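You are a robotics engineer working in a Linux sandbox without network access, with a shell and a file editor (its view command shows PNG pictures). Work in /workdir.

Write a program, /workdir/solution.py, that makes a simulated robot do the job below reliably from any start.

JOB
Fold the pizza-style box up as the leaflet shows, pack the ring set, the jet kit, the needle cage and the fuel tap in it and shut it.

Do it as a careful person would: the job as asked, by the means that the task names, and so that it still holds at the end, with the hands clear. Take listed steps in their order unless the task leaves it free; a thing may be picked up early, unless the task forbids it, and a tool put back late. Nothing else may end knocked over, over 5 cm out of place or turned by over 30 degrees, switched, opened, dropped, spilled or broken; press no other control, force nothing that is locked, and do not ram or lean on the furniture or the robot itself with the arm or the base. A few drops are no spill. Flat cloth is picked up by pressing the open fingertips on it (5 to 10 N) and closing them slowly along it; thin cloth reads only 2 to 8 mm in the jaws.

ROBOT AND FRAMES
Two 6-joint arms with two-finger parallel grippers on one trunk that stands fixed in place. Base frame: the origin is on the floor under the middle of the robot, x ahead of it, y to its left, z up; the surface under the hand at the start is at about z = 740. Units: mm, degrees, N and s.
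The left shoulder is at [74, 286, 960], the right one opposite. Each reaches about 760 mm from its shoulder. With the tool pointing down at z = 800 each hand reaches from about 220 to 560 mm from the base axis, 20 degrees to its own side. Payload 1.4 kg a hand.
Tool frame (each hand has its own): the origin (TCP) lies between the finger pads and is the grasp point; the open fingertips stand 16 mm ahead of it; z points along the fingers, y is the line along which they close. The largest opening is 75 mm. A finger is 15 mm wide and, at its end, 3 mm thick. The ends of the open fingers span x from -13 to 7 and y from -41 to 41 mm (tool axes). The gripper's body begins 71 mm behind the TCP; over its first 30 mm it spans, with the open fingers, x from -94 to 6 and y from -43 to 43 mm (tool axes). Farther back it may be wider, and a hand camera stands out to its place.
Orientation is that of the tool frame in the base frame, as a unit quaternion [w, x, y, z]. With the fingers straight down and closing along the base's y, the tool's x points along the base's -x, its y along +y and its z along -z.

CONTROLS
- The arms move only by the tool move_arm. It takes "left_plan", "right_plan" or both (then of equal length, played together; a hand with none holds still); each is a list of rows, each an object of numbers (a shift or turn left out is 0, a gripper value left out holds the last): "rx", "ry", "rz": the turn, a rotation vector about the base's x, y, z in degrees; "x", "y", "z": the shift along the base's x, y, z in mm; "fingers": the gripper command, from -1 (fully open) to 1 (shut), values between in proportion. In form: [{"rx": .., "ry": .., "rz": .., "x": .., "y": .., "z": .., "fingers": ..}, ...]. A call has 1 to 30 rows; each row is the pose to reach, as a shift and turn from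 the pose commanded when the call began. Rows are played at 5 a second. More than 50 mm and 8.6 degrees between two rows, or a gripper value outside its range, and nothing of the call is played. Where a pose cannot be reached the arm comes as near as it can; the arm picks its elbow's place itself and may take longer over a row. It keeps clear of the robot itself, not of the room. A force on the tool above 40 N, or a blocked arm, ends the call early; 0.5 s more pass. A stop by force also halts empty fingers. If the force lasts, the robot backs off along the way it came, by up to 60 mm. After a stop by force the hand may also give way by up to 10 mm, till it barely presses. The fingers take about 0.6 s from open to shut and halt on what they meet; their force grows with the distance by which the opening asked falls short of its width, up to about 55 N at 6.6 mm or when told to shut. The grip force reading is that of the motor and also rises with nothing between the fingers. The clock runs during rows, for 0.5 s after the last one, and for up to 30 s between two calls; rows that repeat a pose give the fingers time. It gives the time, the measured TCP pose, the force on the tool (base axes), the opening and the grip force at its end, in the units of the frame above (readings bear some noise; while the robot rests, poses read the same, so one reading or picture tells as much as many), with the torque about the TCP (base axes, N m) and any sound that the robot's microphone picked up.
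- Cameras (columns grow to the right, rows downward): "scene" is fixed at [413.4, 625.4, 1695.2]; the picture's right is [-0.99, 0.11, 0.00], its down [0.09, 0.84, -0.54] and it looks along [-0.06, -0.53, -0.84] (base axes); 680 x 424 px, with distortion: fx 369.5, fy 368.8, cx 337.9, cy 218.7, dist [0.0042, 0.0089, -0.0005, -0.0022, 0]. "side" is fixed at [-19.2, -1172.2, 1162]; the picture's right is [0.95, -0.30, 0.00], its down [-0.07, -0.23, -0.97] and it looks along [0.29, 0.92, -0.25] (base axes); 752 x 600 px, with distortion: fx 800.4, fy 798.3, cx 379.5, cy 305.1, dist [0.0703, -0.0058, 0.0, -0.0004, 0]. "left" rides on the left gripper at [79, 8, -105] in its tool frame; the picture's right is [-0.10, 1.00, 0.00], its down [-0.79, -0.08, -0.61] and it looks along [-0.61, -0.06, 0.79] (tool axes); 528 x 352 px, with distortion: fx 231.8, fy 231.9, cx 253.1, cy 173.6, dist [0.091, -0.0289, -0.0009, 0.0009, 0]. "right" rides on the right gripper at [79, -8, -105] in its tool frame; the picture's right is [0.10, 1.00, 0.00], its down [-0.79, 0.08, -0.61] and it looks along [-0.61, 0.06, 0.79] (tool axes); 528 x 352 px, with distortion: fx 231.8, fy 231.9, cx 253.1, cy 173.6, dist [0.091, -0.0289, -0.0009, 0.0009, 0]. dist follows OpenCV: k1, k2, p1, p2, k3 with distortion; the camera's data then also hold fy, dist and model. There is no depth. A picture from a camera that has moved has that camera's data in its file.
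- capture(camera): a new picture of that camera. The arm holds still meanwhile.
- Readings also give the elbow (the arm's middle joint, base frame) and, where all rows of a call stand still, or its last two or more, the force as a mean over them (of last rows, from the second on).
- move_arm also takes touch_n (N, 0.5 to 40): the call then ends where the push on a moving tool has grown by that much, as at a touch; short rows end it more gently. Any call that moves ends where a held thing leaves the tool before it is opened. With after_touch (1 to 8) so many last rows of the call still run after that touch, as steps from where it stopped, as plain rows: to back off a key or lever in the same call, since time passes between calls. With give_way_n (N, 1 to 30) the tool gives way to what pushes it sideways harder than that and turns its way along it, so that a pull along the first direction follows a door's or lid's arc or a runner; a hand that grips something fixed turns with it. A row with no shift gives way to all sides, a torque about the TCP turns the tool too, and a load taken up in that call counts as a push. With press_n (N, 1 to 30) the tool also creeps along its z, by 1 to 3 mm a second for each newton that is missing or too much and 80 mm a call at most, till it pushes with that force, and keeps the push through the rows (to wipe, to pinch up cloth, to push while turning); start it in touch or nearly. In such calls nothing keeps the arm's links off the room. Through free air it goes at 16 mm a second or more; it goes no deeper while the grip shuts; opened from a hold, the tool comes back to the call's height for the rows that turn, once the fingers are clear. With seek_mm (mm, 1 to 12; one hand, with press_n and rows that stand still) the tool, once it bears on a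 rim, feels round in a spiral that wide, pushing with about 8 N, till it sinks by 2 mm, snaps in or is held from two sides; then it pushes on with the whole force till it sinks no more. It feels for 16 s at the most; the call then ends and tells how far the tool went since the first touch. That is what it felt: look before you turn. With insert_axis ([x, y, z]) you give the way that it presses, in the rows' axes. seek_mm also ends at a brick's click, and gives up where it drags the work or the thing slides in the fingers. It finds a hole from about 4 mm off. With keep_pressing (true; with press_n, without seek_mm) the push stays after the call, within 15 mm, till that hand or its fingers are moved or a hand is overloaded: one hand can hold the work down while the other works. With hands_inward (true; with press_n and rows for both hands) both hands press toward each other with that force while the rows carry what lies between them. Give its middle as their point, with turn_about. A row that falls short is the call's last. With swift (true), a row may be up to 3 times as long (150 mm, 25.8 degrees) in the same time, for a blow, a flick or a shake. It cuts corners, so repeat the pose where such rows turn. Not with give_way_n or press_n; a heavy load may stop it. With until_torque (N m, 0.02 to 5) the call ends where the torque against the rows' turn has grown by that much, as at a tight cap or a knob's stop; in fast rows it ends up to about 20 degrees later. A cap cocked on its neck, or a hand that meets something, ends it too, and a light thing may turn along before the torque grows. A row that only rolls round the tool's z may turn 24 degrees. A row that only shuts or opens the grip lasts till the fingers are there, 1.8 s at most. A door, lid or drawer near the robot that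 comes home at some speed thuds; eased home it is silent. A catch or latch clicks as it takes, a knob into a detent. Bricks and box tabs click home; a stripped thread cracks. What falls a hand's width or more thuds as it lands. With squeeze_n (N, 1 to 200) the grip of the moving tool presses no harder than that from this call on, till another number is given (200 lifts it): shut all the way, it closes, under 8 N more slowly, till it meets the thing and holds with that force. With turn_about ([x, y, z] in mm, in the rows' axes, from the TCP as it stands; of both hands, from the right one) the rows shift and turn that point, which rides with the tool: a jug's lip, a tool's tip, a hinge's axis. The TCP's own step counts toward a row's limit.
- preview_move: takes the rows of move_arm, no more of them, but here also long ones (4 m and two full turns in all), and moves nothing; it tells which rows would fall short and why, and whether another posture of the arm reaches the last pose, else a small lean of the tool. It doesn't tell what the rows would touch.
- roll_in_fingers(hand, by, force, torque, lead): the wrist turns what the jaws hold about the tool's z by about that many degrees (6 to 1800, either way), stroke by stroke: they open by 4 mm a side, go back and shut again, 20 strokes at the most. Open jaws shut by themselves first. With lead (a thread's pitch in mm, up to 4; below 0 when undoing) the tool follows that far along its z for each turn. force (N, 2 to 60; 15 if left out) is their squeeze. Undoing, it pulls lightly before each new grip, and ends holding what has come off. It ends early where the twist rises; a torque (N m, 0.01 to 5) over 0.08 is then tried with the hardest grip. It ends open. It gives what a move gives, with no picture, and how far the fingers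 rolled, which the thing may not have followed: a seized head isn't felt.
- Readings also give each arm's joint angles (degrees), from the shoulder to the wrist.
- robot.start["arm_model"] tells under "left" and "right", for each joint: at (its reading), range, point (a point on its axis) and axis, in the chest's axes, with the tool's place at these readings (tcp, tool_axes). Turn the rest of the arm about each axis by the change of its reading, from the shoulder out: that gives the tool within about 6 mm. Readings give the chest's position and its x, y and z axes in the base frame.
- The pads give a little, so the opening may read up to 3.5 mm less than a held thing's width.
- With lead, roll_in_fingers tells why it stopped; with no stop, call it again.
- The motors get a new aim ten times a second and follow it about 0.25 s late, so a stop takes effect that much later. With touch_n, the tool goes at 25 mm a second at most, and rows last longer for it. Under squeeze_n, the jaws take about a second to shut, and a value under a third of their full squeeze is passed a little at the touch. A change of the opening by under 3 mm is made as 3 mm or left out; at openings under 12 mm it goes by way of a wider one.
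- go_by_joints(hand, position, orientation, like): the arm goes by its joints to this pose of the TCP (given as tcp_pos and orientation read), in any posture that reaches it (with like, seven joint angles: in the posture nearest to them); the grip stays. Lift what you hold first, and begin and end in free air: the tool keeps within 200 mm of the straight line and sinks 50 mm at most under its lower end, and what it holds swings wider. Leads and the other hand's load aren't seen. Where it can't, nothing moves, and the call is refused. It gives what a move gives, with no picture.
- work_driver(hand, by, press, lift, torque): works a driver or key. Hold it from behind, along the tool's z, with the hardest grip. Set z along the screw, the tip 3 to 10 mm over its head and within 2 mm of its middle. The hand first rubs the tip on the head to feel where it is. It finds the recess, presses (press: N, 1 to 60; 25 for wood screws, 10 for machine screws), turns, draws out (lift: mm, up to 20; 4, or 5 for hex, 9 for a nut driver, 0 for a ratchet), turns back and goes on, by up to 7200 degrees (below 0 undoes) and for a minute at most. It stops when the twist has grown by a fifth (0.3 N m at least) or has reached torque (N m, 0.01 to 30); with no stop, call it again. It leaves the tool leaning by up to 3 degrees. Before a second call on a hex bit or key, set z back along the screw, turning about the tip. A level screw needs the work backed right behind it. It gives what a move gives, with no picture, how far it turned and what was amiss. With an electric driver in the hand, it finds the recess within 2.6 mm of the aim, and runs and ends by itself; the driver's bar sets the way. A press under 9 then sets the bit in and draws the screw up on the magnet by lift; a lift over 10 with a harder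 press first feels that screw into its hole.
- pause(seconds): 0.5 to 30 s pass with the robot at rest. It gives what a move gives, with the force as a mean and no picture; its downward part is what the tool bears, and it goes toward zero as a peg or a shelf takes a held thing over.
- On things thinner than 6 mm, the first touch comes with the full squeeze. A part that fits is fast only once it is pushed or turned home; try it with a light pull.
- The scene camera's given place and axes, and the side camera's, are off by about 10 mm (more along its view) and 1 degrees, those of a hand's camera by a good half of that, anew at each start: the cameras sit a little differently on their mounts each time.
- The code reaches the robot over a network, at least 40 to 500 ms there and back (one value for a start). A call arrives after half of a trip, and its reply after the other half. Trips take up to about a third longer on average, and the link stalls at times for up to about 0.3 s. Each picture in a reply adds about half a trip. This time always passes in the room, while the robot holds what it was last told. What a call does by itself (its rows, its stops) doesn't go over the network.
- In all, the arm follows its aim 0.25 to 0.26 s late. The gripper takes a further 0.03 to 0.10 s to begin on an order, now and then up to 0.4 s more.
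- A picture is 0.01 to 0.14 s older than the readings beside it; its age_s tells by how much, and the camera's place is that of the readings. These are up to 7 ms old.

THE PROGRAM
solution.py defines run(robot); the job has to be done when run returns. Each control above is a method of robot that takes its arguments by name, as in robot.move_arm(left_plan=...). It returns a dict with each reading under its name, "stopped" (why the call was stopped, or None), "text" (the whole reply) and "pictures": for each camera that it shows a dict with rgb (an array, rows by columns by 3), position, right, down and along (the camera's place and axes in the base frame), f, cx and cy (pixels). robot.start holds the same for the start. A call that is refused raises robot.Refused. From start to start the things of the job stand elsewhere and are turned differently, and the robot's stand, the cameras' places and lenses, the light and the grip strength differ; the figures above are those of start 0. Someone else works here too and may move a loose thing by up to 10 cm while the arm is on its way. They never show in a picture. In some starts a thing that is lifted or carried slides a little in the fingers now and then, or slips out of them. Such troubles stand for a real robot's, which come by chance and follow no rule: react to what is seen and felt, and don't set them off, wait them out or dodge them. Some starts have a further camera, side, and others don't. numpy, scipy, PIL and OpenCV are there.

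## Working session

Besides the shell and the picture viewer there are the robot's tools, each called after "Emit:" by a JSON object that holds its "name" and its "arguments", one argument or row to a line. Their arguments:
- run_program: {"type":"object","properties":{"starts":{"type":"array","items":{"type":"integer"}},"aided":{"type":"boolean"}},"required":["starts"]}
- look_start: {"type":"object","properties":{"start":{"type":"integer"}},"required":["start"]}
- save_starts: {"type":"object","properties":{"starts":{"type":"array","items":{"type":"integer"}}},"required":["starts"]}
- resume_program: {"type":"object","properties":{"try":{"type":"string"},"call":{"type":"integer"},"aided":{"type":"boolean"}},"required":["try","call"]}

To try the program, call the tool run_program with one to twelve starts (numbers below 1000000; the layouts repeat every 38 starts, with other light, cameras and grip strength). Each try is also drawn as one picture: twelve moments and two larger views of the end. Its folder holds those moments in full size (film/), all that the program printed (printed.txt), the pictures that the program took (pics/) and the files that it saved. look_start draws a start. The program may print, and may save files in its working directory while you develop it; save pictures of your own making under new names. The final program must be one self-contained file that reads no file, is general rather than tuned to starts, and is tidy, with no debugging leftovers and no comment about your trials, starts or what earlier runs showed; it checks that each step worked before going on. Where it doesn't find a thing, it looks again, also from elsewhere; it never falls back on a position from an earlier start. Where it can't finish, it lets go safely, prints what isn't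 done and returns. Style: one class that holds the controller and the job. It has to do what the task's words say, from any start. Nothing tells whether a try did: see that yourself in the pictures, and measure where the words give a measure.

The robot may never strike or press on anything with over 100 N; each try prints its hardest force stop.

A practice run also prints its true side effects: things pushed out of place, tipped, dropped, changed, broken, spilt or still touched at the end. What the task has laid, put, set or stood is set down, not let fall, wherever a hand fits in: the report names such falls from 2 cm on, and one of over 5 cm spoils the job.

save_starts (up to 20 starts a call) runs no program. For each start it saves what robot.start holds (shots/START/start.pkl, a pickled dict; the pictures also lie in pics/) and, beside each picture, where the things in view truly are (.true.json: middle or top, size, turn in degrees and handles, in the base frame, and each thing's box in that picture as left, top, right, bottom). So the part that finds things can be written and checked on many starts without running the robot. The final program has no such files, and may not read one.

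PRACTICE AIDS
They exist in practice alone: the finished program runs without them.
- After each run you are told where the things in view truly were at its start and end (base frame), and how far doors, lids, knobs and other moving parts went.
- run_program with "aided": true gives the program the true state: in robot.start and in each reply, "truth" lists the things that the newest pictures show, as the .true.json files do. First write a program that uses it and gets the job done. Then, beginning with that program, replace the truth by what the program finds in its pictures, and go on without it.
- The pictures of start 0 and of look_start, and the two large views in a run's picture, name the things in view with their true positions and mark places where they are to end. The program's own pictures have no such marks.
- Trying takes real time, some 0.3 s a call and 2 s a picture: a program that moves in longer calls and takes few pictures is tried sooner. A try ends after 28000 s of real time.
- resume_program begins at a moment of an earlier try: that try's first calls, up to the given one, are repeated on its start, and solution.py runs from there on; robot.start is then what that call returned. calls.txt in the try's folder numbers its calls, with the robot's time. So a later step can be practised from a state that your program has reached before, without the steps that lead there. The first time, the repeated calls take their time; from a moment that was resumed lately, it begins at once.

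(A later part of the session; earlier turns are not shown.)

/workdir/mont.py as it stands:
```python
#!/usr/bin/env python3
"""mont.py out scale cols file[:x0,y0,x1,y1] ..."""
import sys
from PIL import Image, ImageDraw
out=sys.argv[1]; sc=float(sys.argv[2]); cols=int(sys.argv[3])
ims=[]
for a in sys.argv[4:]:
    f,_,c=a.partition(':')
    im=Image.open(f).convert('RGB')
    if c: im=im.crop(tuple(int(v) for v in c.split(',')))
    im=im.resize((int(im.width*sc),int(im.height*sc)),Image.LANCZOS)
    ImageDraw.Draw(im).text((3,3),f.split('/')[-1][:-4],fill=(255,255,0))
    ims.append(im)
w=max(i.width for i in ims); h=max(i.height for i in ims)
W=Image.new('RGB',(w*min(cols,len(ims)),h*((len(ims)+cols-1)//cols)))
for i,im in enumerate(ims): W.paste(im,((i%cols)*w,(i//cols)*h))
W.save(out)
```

```bash
cd /workdir; ls; cat lib.py
```

```text
__pycache__
geo0.py
lib.py
mont.py
pics
rect0.py
rect1.py
runs
shots
show.sh
solution.py
start0
t_fing.py
t_fing2.py
t_fit.py
t_id.py
t_id2.py
t_id3.py
v
vis.py
import numpy as np, cv2, json
from scipy.spatial.transform import Rotation as Rot
np.set_printoptions(precision=1,suppress=True,linewidth=170)
def q2R(q): return Rot.from_quat([q[1],q[2],q[3],q[0]]).as_matrix()
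def R2q(R):
    q=Rot.from_matrix(R).as_quat(); return [float(q[3]),float(q[0]),float(q[1]),float(q[2])]
def rot(ax,a): return Rot.from_rotvec(np.asarray(ax,float)/np.linalg.norm(ax)*np.radians(a)).as_matrix()
def rx(a): return rot([1,0,0],a)
def ry(a): return rot([0,1,0],a)
def rz(a): return rot([0,0,1],a)
def V(*a): return np.array(a,float)
def unit(v): return np.asarray(v,float)/np.linalg.norm(v)
DOWN=np.diag([-1.,1,-1])
SG={'left':1,'right':-1}
LIM=np.array([[-148,173],[-88,118],[2,175],[-88,88],[2,178],[-118,118]],float)
L1,L2,A2,L3,L4,OFF=264.,252.3,13.77,73.7,166.6,44.4
def fk(h,q):
    s=SG[h]
    R=rz(-s*q[0]); p=V(60,300*s,960)+R@V(20,0,0)
    pts=[p]
    p=p+R@ry(q[1])@V(0,0,L1); pts.append(p)
    p=p+R@ry(q[1]+q[2]-A2)@V(0,0,L2); pts.append(p)
    R=R@ry(q[1]+q[2]+q[3]); p=p+R@V(0,0,L3); pts.append(p)
    R=R@rx(s*(90-q[4]))@rz(-s*q[5]); pts.append(p+R@V(0,0,L4-95))
    return p+R@V(OFF,0,L4),R,pts
def ik(h,p,R):
    s=SG[h]
    w=p-R@V(OFF,0,L4)-V(60,300*s,960)
    yaw=np.degrees(np.arctan2(w[1],w[0])); r=np.hypot(w[0],w[1])-20
    M=rz(-yaw)@R
    z=M[:,2]
    lat=np.degrees(np.arcsin(np.clip(-z[1],-1,1))); pit=np.degrees(np.arctan2(z[0],z[2]))%360
    N=(ry(pit)@rx(lat)).T@M
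    roll=np.degrees(np.arctan2(N[1,0],N[0,0]))
    a=r-L3*np.sin(np.radians(pit)); b=w[2]-L3*np.cos(np.radians(pit)); d=np.hypot(a,b)
    c=(d*d-L1*L1-L2*L2)/(2*L1*L2)
    short=max(0,d-(L1+L2))
    e=np.degrees(np.arccos(np.clip(c,-1,1)))
    q2=np.degrees(np.arctan2(a,b)-np.arctan2(L2*np.sin(np.radians(e)),L1+L2*np.cos(np.radians(e))))
    q3=e+A2
    q=V(-s*yaw,q2,q3,pit-q2-q3,90-s*lat,-s*roll)
    m=min((q-LIM[:,0]).min(),(LIM[:,1]-q).min(),e-10)
    if short>0: m=-10-short
    return q,m
def K(p): return np.array([[p['f'],0,p['cx']],[0,p.get('fy',p['f']),p['cy']],[0,0,1]])
def camR(p):
    M=np.array([p['right'],p['down'],p['along']],float).T
    u,_,v=np.linalg.svd(M); return u@v
def project(p,X,Rc=None,c=None):
    Rc=camR(p) if Rc is None else Rc; c=np.array(p['position']) if c is None else c
    Y=(np.asarray(X,float)-c)@Rc
    z=np.maximum(Y[...,2],1e-3); x=Y[...,0]/z; y=Y[...,1]/z
    k1,k2,p1,p2,k3=p['dist']; r2=np.minimum(x*x+y*y,2.6); g=1+k1*r2+k2*r2*r2
    u=x*g+2*p1*x*y+p2*(r2+2*x*x); v=y*g+p1*(r2+2*y*y)+2*p2*x*y
    return np.stack([u*p['f']+p['cx'],v*p.get('fy',p['f'])+p['cy']],-1)
def rays(p,uv):
    n=cv2.undistortPointsIter(np.asarray(uv,float).reshape(-1,1,2),K(p),np.array(p['dist'],float),None,None,(3,30,1e-6)).reshape(-1,2)
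    return np.c_[n,np.ones(len(n))]@camR(p).T
def onplane(p,uv,z):
    d=rays(p,uv); c=np.array(p['position']); return c+d*((z-c[2])/d[:,2:3])
def loadpic(f):
    p=json.load(open(f[:-4]+'.json')); p['rgb']=cv2.imread(f)[...,::-1].copy(); return p
SHORT={'left side':'LS','right side':'RS','left front ear':'LFE','right front ear':'RFE','left back ear':'LBE','right back ear':'RBE','front wall':'FW','wall top':'WT','inner wall':'IW','back wall':'BW','lid':'LID','left lid wing':'LW','right lid wing':'RW','lid flap':'FL'}
def log(*a):
    with open('log.txt','a') as f: print(*a,file=f)
class Dev:
    def __init__(s,robot):
        s.r=robot; s.last=robot.start; s.truth={}; s.take(robot.start)
        s.cmd={h:s.pose(h) for h in SG}
    def take(s,rep):
        if 'left_tcp_pos' in rep: s.last=rep
        s.now={t['name']:t for t in rep.get('truth',[])}; s.truth.update(s.now)
        return rep
    def pose(s,h): return np.array(s.last[h+'_tcp_pos']),q2R(s.last[h+'_orientation'])
    def box(s):
        b=s.truth['pizza-style box']; return np.array([b['centre'][0],b['centre'][1],740.]),rz(b['yaw'])
    def angles(s):
        b=s.truth['pizza-style box']
        return f"box {b['centre']} {b['yaw']} t{b['tilt']} "+' '.join(f"{v}={s.now['pizza-style box '+k]['now']:.0f}" for k,v in SHORT.items() if 'pizza-style box '+k in s.now and abs(s.now['pizza-style box '+k]['now'])>0.5)
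    def report(s,tag,hs):
        o,B=s.box(); L=s.last
        msg=f"{tag} t={L['t']}"
        for h in hs:
            p,R=s.pose(h)
            msg+=f" {h[0]}: p={B.T@(p-o)} e={B.T@(s.cmd[h][0]-p)} F={B.T@V(*L[h+'_force'])} w={L[h+'_width']}"
        extra=[l for l in L['text'].split('\n') if not l.startswith(('t:','left_','right_','chest','left joints allow','right joints allow'))]
        log(msg,'|',s.angles(),L['stopped'] or '',extra or '')
    def rows(s,h,poses,fingers=None):
        p0,R0=s.cmd[h]; out=[]
        for p,R in poses:
            r=dict(zip(('x','y','z','rx','ry','rz'),[float(v) for v in np.r_[p-p0,Rot.from_matrix(R@R0.T).as_rotvec(degrees=True)]]))
            if fingers is not None: r['fingers']=fingers
            out.append(r)
        return out
    def path(s,paths,fingers=None,tag='',**k):
        fingers=fingers or {}
        for h,ps in paths.items():
            m=min(ik(h,p,R)[1] for p,R in ps)
            if m<0: log('  IK!',h,m,ik(h,*ps[-1])[0])
        rep=s.take(s.r.move_arm(**{h+'_plan':s.rows(h,ps,fingers.get(h)) for h,ps in paths.items()},**k))
        for h,ps in paths.items():
            s.cmd[h]=ps[-1]
            if rep['stopped'] or any('out of reach' in x and x.startswith(h) for x in rep): s.cmd[h]=s.pose(h)
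            elif 'press_n' in k or 'give_way_n' in k: s.cmd[h]=s.pose(h)
        s.report(tag,paths)
        with open('joints.txt','a') as f:
            for h,ps in paths.items(): print(json.dumps([h,tag,ik(h,*ps[-1])[0].tolist(),np.delete(rep[h+'_joint angles'],2).tolist(),rep[h+'_force'],rep[h+'_torque']]),file=f)
        return rep
    def line(s,h,p,R=None,step=35,astep=7,n=None):
        p0,R0=s.cmd[h]; R=R0 if R is None else R; p=np.array(p,float)
        rv=Rot.from_matrix(R@R0.T).as_rotvec()
        n=n or int(max(1,np.ceil(np.linalg.norm(p-p0)/step),np.ceil(np.degrees(np.linalg.norm(rv))/astep)))
        return [(p0+(p-p0)*i/n,Rot.from_rotvec(rv*i/n).as_matrix()@R0) for i in range(1,n+1)]
    def go(s,h,p,R=None,f=None,step=35,tag='go',hold=0,**k):
        ps=s.line(h,p,R,step); ps+=[ps[-1]]*hold
        for i in range(0,len(ps),30): rep=s.path({h:ps[i:i+30]},{h:f},tag,**k)
        return rep
    def settle(s,h,p,R,n=3,tol=1.2):
        for i in range(n):
            q,Q=s.pose(h)
            if np.linalg.norm(p-q)<tol: break
            c,C=s.cmd[h]
            s.go(h,c+(p-q)*0.8,R@Q.T@C,tag='  settle')
    def cap(s,c):
        return s.take(s.r.capture(camera=c))['pictures'][c]
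```

```bash
cd /workdir; cat vis.py; cat solution.py; cat show.sh
```

```text
from lib import *
def mirror(P): return [(-x,y) for x,y in P][::-1]
def sym(P): return list(P)+mirror(P)
_side=[(86.5,-88.3),(136,-88.3),(136,88.3),(86.5,88.3)]
_fear=[(89.3,-88.3),(89.3,-146.7),(123,-146.7),(133.5,-128),(133.5,-88.3)]
_bear=[(89.3,88.3),(133.5,88.3),(133.5,124),(123,143),(89.3,143)]
_wing=[(82,144),(91,146.7),(100,153),(110,166),(122.5,188),(122.5,288.5),(82,305)]
# name: parent, hinge point, hinge axis, outline (counter-clockwise, flat)
PANELS={
 'base':(None,None,None,[(86.5,-91.6),(86.5,91.6),(-86.5,91.6),(-86.5,-91.6)]),
 'LS':('base',(-86.5,0),(0,1),mirror(_side)),
 'RS':('base',(86.5,0),(0,-1),_side),
 'LFE':('LS',(0,-88.3),(-1,0),mirror(_fear)),
 'RFE':('RS',(0,-88.3),(-1,0),_fear),
 'LBE':('LS',(0,88.3),(1,0),mirror(_bear)),
 'RBE':('RS',(0,88.3),(1,0),_bear),
 'FW':('base',(0,-91.6),(-1,0),sym([(88,-140.6),(88,-91.6)])),
 'WT':('FW',(0,-140.6),(-1,0),sym([(84,-147.4),(84,-140.6)])),
 'IW':('WT',(0,-147.4),(-1,0),sym([(30.5,-193),(32,-195.8),(63,-195.8),(64.5,-193),(81,-193),(84,-147.4)])),
 'BW':('base',(0,91.6),(1,0),sym([(88,91.6),(88,140.5)])),
 'LID':('BW',(0,140.5),(1,0),sym([(82,140.5),(82,313)])),
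 'LW':('LID',(-82,0),(0,1),mirror(_wing)),
 'RW':('LID',(82,0),(0,-1),_wing),
 'FL':('LID',(0,313),(1,0),sym([(78,313),(66,352.5)])),
}
NAMES=list(PANELS)
SLOTS=[[(29,-86.8),(66,-86.8),(66,-82.6),(29,-82.6)]]; SLOTS.append(mirror(SLOTS[0]))
def frames(ang):
    T={}
    for n,(par,pt,ax,_) in PANELS.items():
        if par is None: T[n]=(np.eye(3),np.zeros(3)); continue
        R=rot((*ax,0),ang.get(n,0)); c=V(*pt,1.5); Rp,tp=T[par]
        T[n]=(Rp@R,tp+Rp@(c-R@c))
    return T
def inside(P,q):
    P=np.asarray(P,float); a,b=P,np.roll(P,-1,0)
    x,y=q[:,0:1],q[:,1:2]
    with np.errstate(all='ignore'):
        return (((a[:,1]>y)!=(b[:,1]>y))&(x<a[:,0]+(y-a[:,1])*(b[:,0]-a[:,0])/(b[:,1]-a[:,1]))).sum(1)%2==1
def make_samples(step=5):
    out=[]
    for i,(n,(par,pt,ax,P)) in enumerate(PANELS.items()):
        P=np.array(P,float)
        for j,(a,b) in enumerate(zip(P,np.roll(P,-1,0))):
            L=np.linalg.norm(b-a)
            if L<4: continue
            t=(b-a)/L; k=max(1,int((L-3)/step))
            for s in (np.arange(k)+.5)/k*(L-3)+1.5: out.append((i,j,*(a+t*s),*t))
    for P in SLOTS:
        P=np.array(P[::-1],float)
        for j,(a,b) in enumerate(zip(P,np.roll(P,-1,0))):
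            L=np.linalg.norm(b-a); t=(b-a)/L; k=max(2,int((L-3)/step))
            for s in (np.arange(k)+.5)/k*(L-3)+1.5: out.append((0,10+j,*(a+t*s),*t))
    return np.array(out)
SAMPLES=make_samples()
def cast(T,c,X):
    """nearest hit of rays from c through X: (panel index or -1, fraction)"""
    best=np.full(len(X),np.inf); who=np.full(len(X),-1)
    for i,n in enumerate(NAMES):
        R,t=T[n]; cl=R.T@(c-t); d=(X-c)@R
        z=3. if cl[2]>1.5 else 0.
        with np.errstate(all='ignore'): s=(z-cl[2])/d[:,2]
        q=cl[:2]+d[:,:2]*s[:,None]
        ok=(s>0)&(s<best)&inside(PANELS[n][3],q)
        if i==0:
            for S in SLOTS: ok&=~inside(S,q)
        best[ok]=s[ok]; who[ok]=i
    return who,best
def sample(im,uv):
    sh=uv.shape[:-1]; uv=uv.reshape(sh[0],-1,2).astype(np.float32)
    return cv2.remap(im,uv[...,0],uv[...,1],cv2.INTER_LINEAR,borderMode=cv2.BORDER_REPLICATE).reshape(*sh,*im.shape[2:])

CAMR={'left':np.array([[-0.098,0.995,0],[-0.786,-0.077,-0.613],[-0.61,-0.06,0.79]]).T,'right':np.array([[0.098,0.995,0],[-0.786,0.077,-0.613],[-0.61,0.06,0.79]]).T}
for _h in CAMR:
    _u,_,_v=np.linalg.svd(CAMR[_h]); CAMR[_h]=_u@_v
FINGER=np.array([(6,23,-48.5),(6,20,-40),(6,15.8,-30.4),(6,10.7,-18.3),(6,7.8,-11),(6,6.1,-3.2),(6,3,15.5),(6,0,16.3),(-4.6,0,16.3),(-11,0,10.2),(-22,0,-3.8),(-33,0,-22)],float)
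def peak(g,k,L):
    j=np.argmax(g*np.exp(-.5*(k/L)**2),1); I=np.arange(len(j)); jj=np.clip(j,1,len(k)-2)
    a,b,c=g[I,jj-1],g[I,jj],g[I,jj+1]
    return k[jj]+(k[1]-k[0])*np.clip(.5*(a-c)/np.minimum(a-2*b+c,-1e-6),-1,1),np.where((j==jj)&(b>=a)&(b>=c),b,0)
def solve(f,x,sig,scale,w0=1,n=3):
    for it in range(n):
        r=f(x); J=np.stack([(f(x+e*.05)-r)/.05 for e in np.eye(len(x))],1)
        w=w0/(1+(r/scale)**2)/max(.5,scale)**2; P=np.diag(np.asarray(sig,float)**-2.)
        A=J.T@(J*w[:,None])+P
        x=x-np.linalg.solve(A,J.T@(w*r)+P@x)
    return x,f(x),A
def fingercal(p,h,w):
    """camera pose in the tool frame from the fingers' outline"""
    g=cv2.GaussianBlur(np.log(p['rgb'].astype(np.float32).max(2)+20),(0,0),.7)
    X=[];Tn=[];S=[]
    for sg in (-1,1):
        P=FINGER[2:-1]*[1,sg,1]+[0,sg*w/2,0]
        for a,b in zip(P,P[1:]):
            L=np.linalg.norm(b-a); k=max(3,int(L/2))
            for s in (np.arange(k)+.5)/k: X.append(a+(b-a)*s); Tn.append((b-a)/L); S.append(sg)
    X,Tn,S=np.array(X),np.array(Tn),np.array(S); c0=V(79,8*SG[h],-105)
    pose=lambda x:(Rot.from_rotvec(np.radians(x[3:])).as_matrix()@CAMR[h],c0+x[:3])
    def normals(x):
        u=project(p,X,*pose(x)); t=project(p,X+Tn,*pose(x))-u; t/=np.linalg.norm(t,axis=1,keepdims=True)
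        return u,np.c_[-t[:,1],t[:,0]]*S[:,None]
    G=np.array([np.r_[CAMR[h]@V(a,b,c),0,0,0] for a in np.arange(-12,12.1,1.5) for b in np.arange(-12,12.1,1.5) for c in np.arange(-12,12.1,4)])
    u,n=normals(np.zeros(6)); U=np.array([project(p,X,*pose(x)) for x in G])
    x=G[np.argmax(np.minimum(sample(g,U+2*n)-sample(g,U-2*n),.4).sum(1))]
    for L in (4,3,2):
        u,n=normals(x); k=np.arange(-L-1,L+1.1,.5); pr=np.exp(sample(g,u[:,None]+n[:,None]*k[None,:,None]))
        d,b=peak(pr[:,4:]-pr[:,:-4],k[2:-2],L); ok=b>6; tgt=u+n*d[:,None]
        x,r,A=solve(lambda x:((project(p,X[ok],*pose(x))-tgt[ok])*n[ok]).sum(1),x,[6,6,6,.3,.3,.3],.7)
    return (*pose(x),float((abs(r)<.8).sum()/len(X)))
def handmask(p,Rc,c,w):
    m=np.zeros(p['rgb'].shape[:2],np.uint8)
    for sg in (-1,1):
        P=np.vstack([FINGER,[(-58,0,-40),(6,24,-70),(6,0,-70)]])*[1,sg,1]+[0,sg*w/2,0]
        u=project(p,P,Rc,c).astype(np.int32)
        cv2.fillPoly(m,[u[[13,0,1,2,3,4,5,6,7,8,9,10,11,12,14]]],1)
    P=np.array([(6,-w/2-26,-68),(6,w/2+26,-68),(6,w/2+26,-85),(6,60,-100),(6,-60,-100),(6,-w/2-26,-85)])
    u=project(p,P,Rc,c); cv2.fillPoly(m,[u.astype(np.int32)],1)
    m[315:,60:470]=1
    return cv2.dilate(m,np.ones((7,7),np.uint8)).astype(np.float32)
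CREASES=np.array([(NAMES.index(n),*(V(*pt)+V(*ax)*s),*ax) for n,(par,pt,ax,P) in PANELS.items() if par and n not in('WT','IW')
   for lo,hi in [sorted((f(np.array([q for q in P if abs((V(*q)-pt)@V(-ax[1],ax[0]))<.1])@V(*ax)) for f in (min,max)))] for s in np.arange(lo+7,hi-6,9)])
def track(p,Rc,c,ang={},free={},mask=None,spans=(25,15,8,4,3,3),prior=(10,4),dbg=False):
    """camera pose in the box frame, and the free crease angles"""
    rgb=cv2.GaussianBlur(p['rgb'].astype(np.float32),(0,0),0.7); F=1.3*rgb[...,0]-rgb[...,2]; Lum=rgb[...,0]+rgb[...,1]
    H,W=F.shape; x=np.zeros(6+len(free)); R0,c0=Rc,c; sig=[prior[0]]*3+[prior[1]]*3+list(free.values())
    pose=lambda x:(Rot.from_rotvec(np.radians(x[3:6])).as_matrix()@R0,c0+x[:3])
    angles=lambda x:{**ang,**{n:ang.get(n,0)+v for n,v in zip(free,x[6:])}}
    def stack(x):
        T=frames(angles(x)); return T,np.array([T[n][0] for n in NAMES]),np.array([T[n][1] for n in NAMES])
    idx=np.r_[SAMPLES[:,0],CREASES[:,0]].astype(int); Q=np.r_[SAMPLES[:,2:4],CREASES[:,1:3]]; Tq=np.r_[SAMPLES[:,4:6],CREASES[:,3:5]]
    crease=np.arange(len(idx))>=len(SAMPLES)
    joined=cast(frames({}),V(0,0,1e4),np.c_[Q+np.c_[Tq[:,1],-Tq[:,0]]*2.5,np.full(len(Q),3.)])[0]
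    for L in spans:
        Rc,c=pose(x); T,RR,tt=stack(x); A_=angles(x)
        Rs,ts=RR[idx],tt[idx]; top=((c-ts)*Rs[:,:,2]).sum(1)>1.5
        loc=np.c_[Q,np.where(top,3.,0.)]
        X=np.einsum('nij,nj->ni',Rs,loc)+ts; tg=np.einsum('nij,nj->ni',Rs[:,:,:2],Tq); out=np.cross(tg,Rs[:,:,2])
        u=project(p,X,Rc,c); t=project(p,X+tg,Rc,c)-u; t/=np.linalg.norm(t,axis=1,keepdims=True)+1e-9
        n=np.c_[-t[:,1],t[:,0]]; sc=((project(p,X+out,Rc,c)-u)*n).sum(1); n*=np.sign(sc)[:,None]; sc=abs(sc)
        Y=(X-c)@Rc
        ok=(Y[:,2]>20)&((Y[:,0]**2+Y[:,1]**2)<2.2*Y[:,2]**2)&(u[:,0]>3)&(u[:,0]<W-4)&(u[:,1]>3)&(u[:,1]<H-4)&(sc>.12)
        ok&=cast(T,c,X-out*.5)[1]>.985
        beyond=cast(T,c,X+out*np.maximum(2.5,2/np.maximum(sc,.1))[:,None])[0]
        flat=np.array([abs(A_.get(nm,0))<12 for nm in NAMES])[idx]
        ok&=np.where(crease,flat&top&(L<=8),beyond<0)
        k=np.arange(-L-1,L+1.1,.5); pts=u[:,None]+n[:,None]*k[None,:,None]
        prof=sample(F,pts); g=prof[:,:-4]-prof[:,4:]
        seen=1 if mask is None else sample(mask,pts)[:,2:-2]<.5
        d,b=peak(g*seen,k[2:-2],L); good=b>12
        pc=pts[crease][:,2:-2]; o3=n[crease][:,None]*(3*sc[crease])[:,None,None]; ridge=0
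        for s in np.linspace(-4,4,5):
            q=pc+t[crease][:,None]*(s*p['f']/Y[crease,2])[:,None,None]
            mid=(sample(Lum,q)*2+sample(Lum,q+o3/3)+sample(Lum,q-o3/3))/4
            ridge=ridge+((sample(Lum,q+o3)+sample(Lum,q-o3))/2/(mid+1)-1)/5
        dc,bc=peak(ridge,k[2:-2],L); d[crease]=dc; good[crease]=(bc>.02)&(bc<.25)
        if mask is not None: good[crease]&=sample(mask,pts[crease]).max(1)<.5; ok&=sample(mask,u[:,None])[:,0]<.5
        expect=ok.copy(); ok&=good; tgt=u+n*d[:,None]
        def f(x):
            _,RR,tt=stack(x) if free else (0,RR0,tt0)
            return ((project(p,np.einsum('nij,nj->ni',RR[idx[ok]],loc[ok])+tt[idx[ok]],*pose(x))-tgt[ok])*n[ok]).sum(1)
        RR0,tt0=RR,tt
        x,r,A=solve(f,x,sig,L/5,np.where(crease[ok],.3,1))
    res=dict(n=int((abs(r)<1).sum()),of=int(expect.sum()),rms=float(np.median(abs(r))) if len(r) else 9,cov=np.linalg.inv(A),ang=angles(x))
    if dbg: res.update(idx=idx[ok],side=np.r_[SAMPLES[:,1],np.full(len(CREASES),99)][ok],tgt=tgt[ok],r=r,out=out[ok],X=X[ok])
    return (*pose(x),res)
def draw(p,Rc,c,ang={},sc=2):
    im=cv2.resize(p['rgb'],None,fx=sc,fy=sc,interpolation=cv2.INTER_CUBIC); T=frames(ang)
    for n in NAMES:
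        R,t=T[n]; P=np.array(PANELS[n][3],float); z=3. if (R.T@(c-t))[2]>1.5 else 0.
        Q=np.vstack([np.linspace(a,b,max(2,int(np.linalg.norm(a-b)/2))) for a,b in zip(P,np.roll(P,-1,0))])
        X=np.c_[Q,np.full(len(Q),z)]@R.T+t; vis=cast(T,c,X)[1]>.985
        for u in project(p,X[vis&(((X-c)@Rc)[:,2]>20)],Rc,c): cv2.circle(im,tuple(int(v) for v in ((u+.5)*sc-.5)*16),8,(255,0,0),-1,cv2.LINE_AA,4)
    return im
import sys,pickle; sys.path.insert(0,'/workdir')
from lib import *
def run(robot):
    d=Dev(robot); o,B=d.box(); rng=np.random.default_rng(1); out=[]
    for h in SG:
        home=d.cmd[h]
        for P,R in (((20,-20,120),B@DOWN),((-40,-20,110),B@ry(-15)@rz(-SG[h]*70)@DOWN)):
            if h=='right': R=rz(20)@ry(-10)@R
            q0,m=ik(h,o+B@V(*P),R); log(h,q0,m)
            d.go(h,*fk(h,q0)[:2],hold=2)
            q=q0.copy()
            for i in range(22):
                sc=rng.choice([.7,1.5,3.])
                q=q0+np.clip(q-q0+rng.normal(size=6)*sc*V(.6,.7,.8,1.3,1.5,2),-V(4,3,4,7,8,12),V(4,3,4,7,8,12))
                r1=d.go(h,*fk(h,q)[:2]); q1=r1[h+'_joint angles']
                r=d.take(robot.pause(seconds=.6)); p=d.cap(h)
                out.append(dict(h=h,cmd=q,q1=np.delete(q1,2),q=np.delete(r[h+'_joint angles'],2),pose=d.pose(h),pic=p,F=r[h+'_force'],T=r[h+'_torque'],w=r[h+'_width'],box=d.box()))
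        d.go(h,home[0]+V(0,SG[h]*200,0),home[1])
    pickle.dump(out,open('ident.pkl','wb'))
#!/bin/bash
# show.sh [ntail] [cams pattern] [scale] [cols] : log tail and montage of last run
R=$(ls -d runs/*|tail -1); echo $R; tail -${1:-40} $R/log.txt | cut -c1-${W:-200}; tail -5 $R/printed.txt | cut -c1-200
F=$(ls $R/pics/*.png | grep -v /000_ | grep -E "${2:-.}" | tail -${N:-6}); [ -n "$F" ] && python3 mont.py v/m.png ${3:-1} ${4:-3} $F
```

View /workdir/start0/pics/000_scene.png

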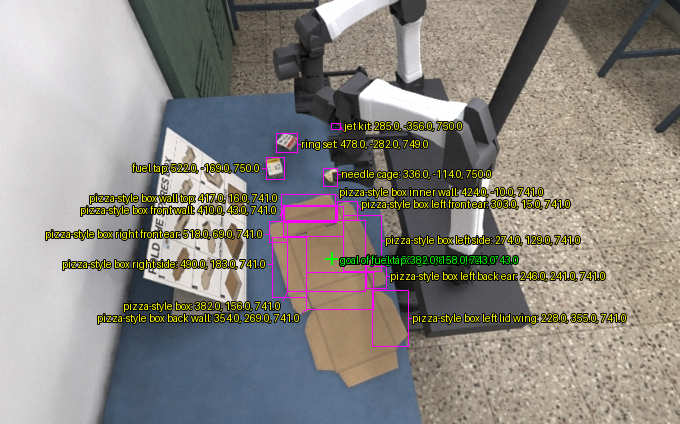

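```bash
cd /workdir; ls v runs runs/*/ | head -120; python3 - <<'E'
import json
t=json.load(open('shots/7/pics/000_scene.true.json'))
print(json.dumps(t)[:5000])
E
```

```text
runs:
003_start0
004_start0
005_start0
006_start3
007_start7
008_start28

runs/003_start0/:
calls.txt
film
film.png
pics
printed.txt
solution.py

runs/004_start0/:
calls.txt
film
film.png
pics
printed.txt
solution.py

runs/005_start0/:
calls.txt
film
film.png
joints.txt
log.txt
pics
printed.txt
solution.py

runs/006_start3/:
calls.txt
film
film.png
joints.txt
log.txt
pics
printed.txt
solution.py

runs/007_start7/:
calls.txt
film
film.png
joints.txt
log.txt
pics
printed.txt
solution.py

runs/008_start28/:
calls.txt
film
film.png
ident.pkl
joints.txt
log.txt
pics
printed.txt
solution.py

v:
id.pkl
leaf.png
m.png
{"time_s": 0.0, "things": [{"name": "pizza-style box", "centre": [380.0, 66.0, 741.0], "size": [173.0, 183.0, 3.0], "yaw": 10.0, "tilt": 0, "foot_top_z": [740.0, 743.0], "box": [280, 203, 374, 276]}, {"name": "ring set", "centre": [274.0, -379.0, 749.0], "size": [54.0, 54.0, 18.0], "yaw": 7.0, "tilt": 0, "foot_top_z": [740.0, 758.0]}, {"name": "pizza-style box inside", "top": [379.0, 67.0, 743.0], "size": [146.0, 146.0], "yaw": 10.0}, {"name": "jet kit", "centre": [302.0, -273.0, 750.0], "size": [60.0, 42.0, 20.0], "yaw": 102.0, "tilt": 0, "foot_top_z": [740.0, 760.0]}, {"name": "needle cage", "centre": [389.0, -245.0, 750.0], "size": [45.0, 40.0, 20.0], "yaw": -100.0, "tilt": 0, "foot_top_z": [740.0, 760.0], "box": [386, 158, 392, 170]}, {"name": "fuel tap", "centre": [463.0, -367.0, 750.0], "size": [66.0, 46.0, 21.0], "yaw": -101.0, "tilt": 0, "foot_top_z": [740.0, 761.0]}, {"name": "pizza-style box left side", "centre": [270.0, 47.0, 741.0], "moves": "turns", "axis": [-0.17, 0.99, 0.0], "pivot":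 [294.0, 51.0, 741.0], "now": 0.0, "shut_open": [90.0, 0.0], "box": [350, 221, 392, 281]}, {"name": "pizza-style box left front ear", "centre": [289.0, -69.0, 741.0], "handles": [[303.0, -89.0, 741.0]], "moves": "turns", "axis": [-0.99, -0.17, 0.0], "pivot": [284.0, -40.0, 741.0], "now": -0.0, "shut_open": [90.0, 0.0], "box": [375, 205, 396, 225]}, {"name": "pizza-style box front wall", "centre": [399.0, -49.0, 741.0], "moves": "turns", "axis": [-0.99, -0.17, 0.0], "pivot": [395.0, -25.0, 741.0], "now": -0.0, "shut_open": [90.0, 0.0], "box": [311, 191, 380, 220]}, {"name": "pizza-style box wall top", "centre": [403.0, -77.0, 741.0], "moves": "turns", "axis": [-0.99, -0.17, 0.0], "pivot": [403.0, -73.0, 741.0], "now": -0.0, "shut_open": [90.0, 0.0], "box": [320, 190, 379, 207]}, {"name": "pizza-style box inner wall", "centre": [408.0, -104.0, 741.0], "handles": [[411.0, -119.0, 741.0]], "moves": "turns", "axis": [-0.99, -0.17, 0.0], "pivot": [404.0, -80.0, 741.0], "now": 0.0, "shut_open": [90.0, 0.0], "box": [321, 180, 383, 205]}, {"name": "pizza-style box left back ear", "centre": [251.0, 161.0, 741.0], "handles": [[257.0, 184.0, 741.0]], "moves": "turns", "axis": [0.99, 0.17, 0.0], "pivot": [255.0, 134.0, 741.0], "now": 0.0, "shut_open": [90.0, 0.0], "box": [343, 274, 370, 299]}, {"name": "pizza-style box back wall", "centre": [360.0, 180.0, 741.0], "moves": "turns", "axis": [0.99, 0.17, 0.0], "pivot": [364.0, 156.0, 741.0], "now": -0.0, "shut_open": [90.0, 0.0], "box": [271, 253, 349, 292]}, {"name": "pizza-style box right side", "centre": [489.0, 84.0, 741.0], "moves": "turns", "axis": [0.17, -0.99, 0.0], "pivot": [465.0, 80.0, 741.0], "now": 0.0, "shut_open": [90.0, 0.0], "box": [262, 199, 311, 253]}, {"name": "pizza-style box right front ear", "centre": [508.0, -32.0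, 741.0], "handles": [[508.0, -55.0, 741.0]], "moves": "turns", "axis": [-0.99, -0.17, 0.0], "pivot": [504.0, -3.0, 741.0], "now": -0.0, "shut_open": [90.0, 0.0], "box": [295, 186, 319, 204]}, {"name": "pizza-style box right back ear", "centre": [470.0, 198.0, 741.0], "handles": [[462.0, 218.0, 741.0]], "moves": "turns", "axis": [0.99, 0.17, 0.0], "pivot": [475.0, 171.0, 741.0], "now": 0.0, "shut_open": [90.0, 0.0], "box": [255, 247, 279, 270]}]}
```

View /workdir/v/leaf.png

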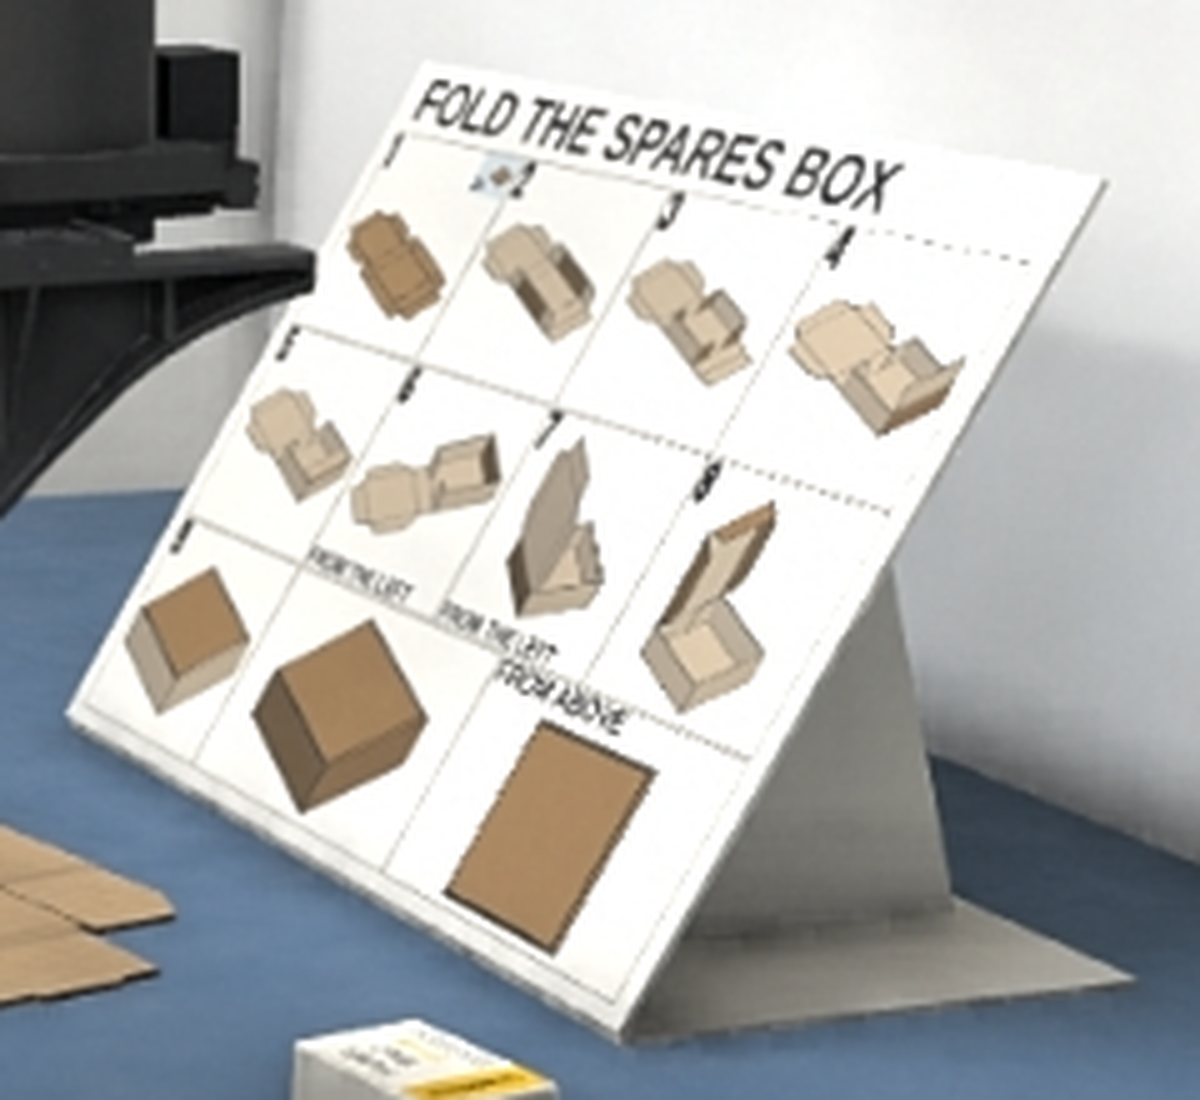

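```bash
cd /workdir; cat runs/007_start7/solution.py; cut -c1-220 runs/007_start7/log.txt | tail -40; cat runs/007_start7/calls.txt | tail -5
```

```text
import sys; sys.path.insert(0,'/workdir')
from lib import *
def run(robot):
    d=Dev(robot); o,B=d.box()
    RL=B@ry(-10)@rz(-90)@DOWN
    tipL=lambda P,R=RL: o+B@V(*P)-R@V(0,-39,16)
    d.go('left',tipL((-150,60,120)),RL)
    RH=rz(40)@ry(-20)@rz(-20)@DOWN
    d.go('right',o+B@V(65,-70,80),RH,f=1)
    d.go('right',o+B@V(65,-70,22),RH)
    d.path({'right':[d.cmd['right']]*12},press_n=10,keep_pressing=True,tag='press')
    d.go('left',tipL((-150,60,25))); d.settle('left',tipL((-150,60,25)),RL,2)
    d.go('left',d.cmd['left'][0]+V(0,0,-32),step=10); d.cap('left')
    p=d.cmd['left'][0]
    for i in range(1,6):
        d.go('left',p+B@V(6*i,0,0),tag='slide')
    d.cap('left')
    p=d.cmd['left'][0]
    for i in range(1,12):
        d.go('left',p+B@V(0.2*i*i,0,5*i),tag='up')
    d.cap('left');d.cap('side')
go t=3.2 l: p=[-119.3   62.4  140.5] e=[ 4.9 -2.4  2. ] F=[ 3.5 -5.3  1.2] w=75.1 | box [380.0, 66.0, 741.0] 10.0 t0   
go t=6.6 r: p=[ 58.  -72.2  86.7] e=[ 7.   2.2 -6.7] F=[-8.8 -4.2  0.6] w=0.0 | box [380.0, 66.0, 741.0] 10.0 t0   
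go t=7.9 r: p=[ 62.4 -69.4  32. ] e=[  2.6  -0.6 -10. ] F=[ 1.2 -0.9  2.3] w=0.0 | box [380.0, 66.0, 741.0] 10.0 t0   
press t=11.1 r: p=[ 67.7 -66.7  23.4] e=[0. 0. 0.] F=[-11.4  -5.9  11.3] w=0.0 | box [385.0, 69.0, 741.0] 11.0 t0   
go t=12.5 l: p=[-124.1   62.    54.6] e=[ 4.2 -2.8 -7.1] F=[-0.3  0.6  2.5] w=75.1 | box [386.0, 70.0, 741.0] 11.0 t0   
  settle t=13.5 l: p=[-118.5   54.2   47.5] e=[ 1.9  2.7 -5.6] F=[0.  0.2 2.3] w=75.1 | box [386.0, 70.0, 741.0] 11.0 t0   
  settle t=14.5 l: p=[-117.1   54.8   44.5] e=[-0.6  6.2 -2.6] F=[-1.1  2.8  2.7] w=75.1 | box [386.0, 70.0, 741.0] 11.0 t0   
go t=16.3 l: p=[-118.6   57.7   22.7] e=[  0.8   3.3 -12.8] F=[-0.6 -0.4 10.3] w=74.8 | box [386.0, 70.0, 741.0] 11.0 t0   
slide t=17.7 l: p=[-117.6   58.    22.6] e=[  5.8   2.8 -12.7] F=[-4.   1.3 11.5] w=75.1 | box [386.0, 70.0, 741.0] 11.0 t0   
slide t=18.8 l: p=[-116.7   57.8   22. ] e=[ 11.    2.9 -12.1] F=[-6.7  3.6 13.2] w=75.1 | box [386.0, 70.0, 741.0] 11.0 t0   
slide t=19.8 l: p=[-115.8   58.    21.2] e=[ 16.    2.7 -11.3] F=[-7.1  2.8 13.6] w=75.1 | box [386.0, 70.0, 741.0] 11.0 t0   
slide t=20.8 l: p=[-114.9   58.2   20.1] e=[ 21.2   2.3 -10.2] F=[-8.6  2.1 14.1] w=75.1 | box [386.0, 70.0, 741.0] 11.0 t0   
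slide t=21.8 l: p=[-114.4   58.1   19.7] e=[26.7  2.3 -9.8] F=[-9.3  2.6 11.8] w=75.1 | box [386.0, 70.0, 741.0] 11.0 t0   
up t=23.4 l: p=[-114.6   58.8   19.7] e=[26.   1.8 -4.8] F=[-9.7  2.3 11.2] w=75.1 | box [387.0, 70.0, 741.0] 11.0 t0   
up t=24.4 l: p=[-110.2   59.9   20.6] e=[22.3  0.7 -0.7] F=[-5.2  2.5  8.5] w=75.1 | box [387.0, 70.0, 741.0] 11.0 t0   
up t=25.4 l: p=[-102.2   59.8   22.6] e=[11.7 -3.4  2.3] F=[-3.4  2.5  0.6] w=75.1 | box [389.0, 73.0, 741.0] 10.0 t0   
up t=26.4 l: p=[-102.6   58.5   23.1] e=[11.4 -4.4  6.8] F=[-3.4  1.6 -2.4] w=75.1 | box [390.0, 74.0, 741.0] 9.0 t0   
up t=27.4 l: p=[-101.7   59.2   25.6] e=[11.3 -5.   9.3] F=[-2.3 -0.1 -4.8] w=75.1 | box [391.0, 74.0, 741.0] 9.0 t0   
up t=28.5 l: p=[-95.8  57.8  30.4] e=[ 7.7 -3.5  9.5] F=[-1.1  0.2 -4.3] w=75.1 | box [391.0, 74.0, 741.0] 9.0 t0   
up t=29.5 l: p=[-93.3  57.4  35.1] e=[ 7.7 -3.1  9.8] F=[-1.9 -0.1 -3.8] w=75.1 | box [391.0, 74.0, 741.0] 9.0 t0   
up t=30.5 l: p=[-90.3  57.7  39.9] e=[ 7.7 -3.4 10. ] F=[-0.8 -0.1 -4.5] w=75.1 | box [391.0, 74.0, 741.0] 9.0 t0   
up t=31.5 l: p=[-86.5  58.4  45. ] e=[ 7.4 -3.9  9.9] F=[-1.2  0.7 -4.4] w=75.1 | box [391.0, 74.0, 741.0] 9.0 t0   
up t=32.5 l: p=[-82.9  58.2  49.4] e=[ 7.5 -3.7 10.5] F=[-1.5 -0.5 -3.9] w=75.1 | box [391.0, 74.0, 741.0] 9.0 t0   
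up t=33.5 l: p=[-77.8  57.6  54.8] e=[ 6.6 -3.  10.1] F=[-1.3 -0.7 -3.4] w=75.1 | box [391.0, 74.0, 741.0] 9.0 t0   
24 31.5 s move_arm
25 32.5 s move_arm
26 33.5 s move_arm
27 33.8 s capture
28 34.3 s capture
```

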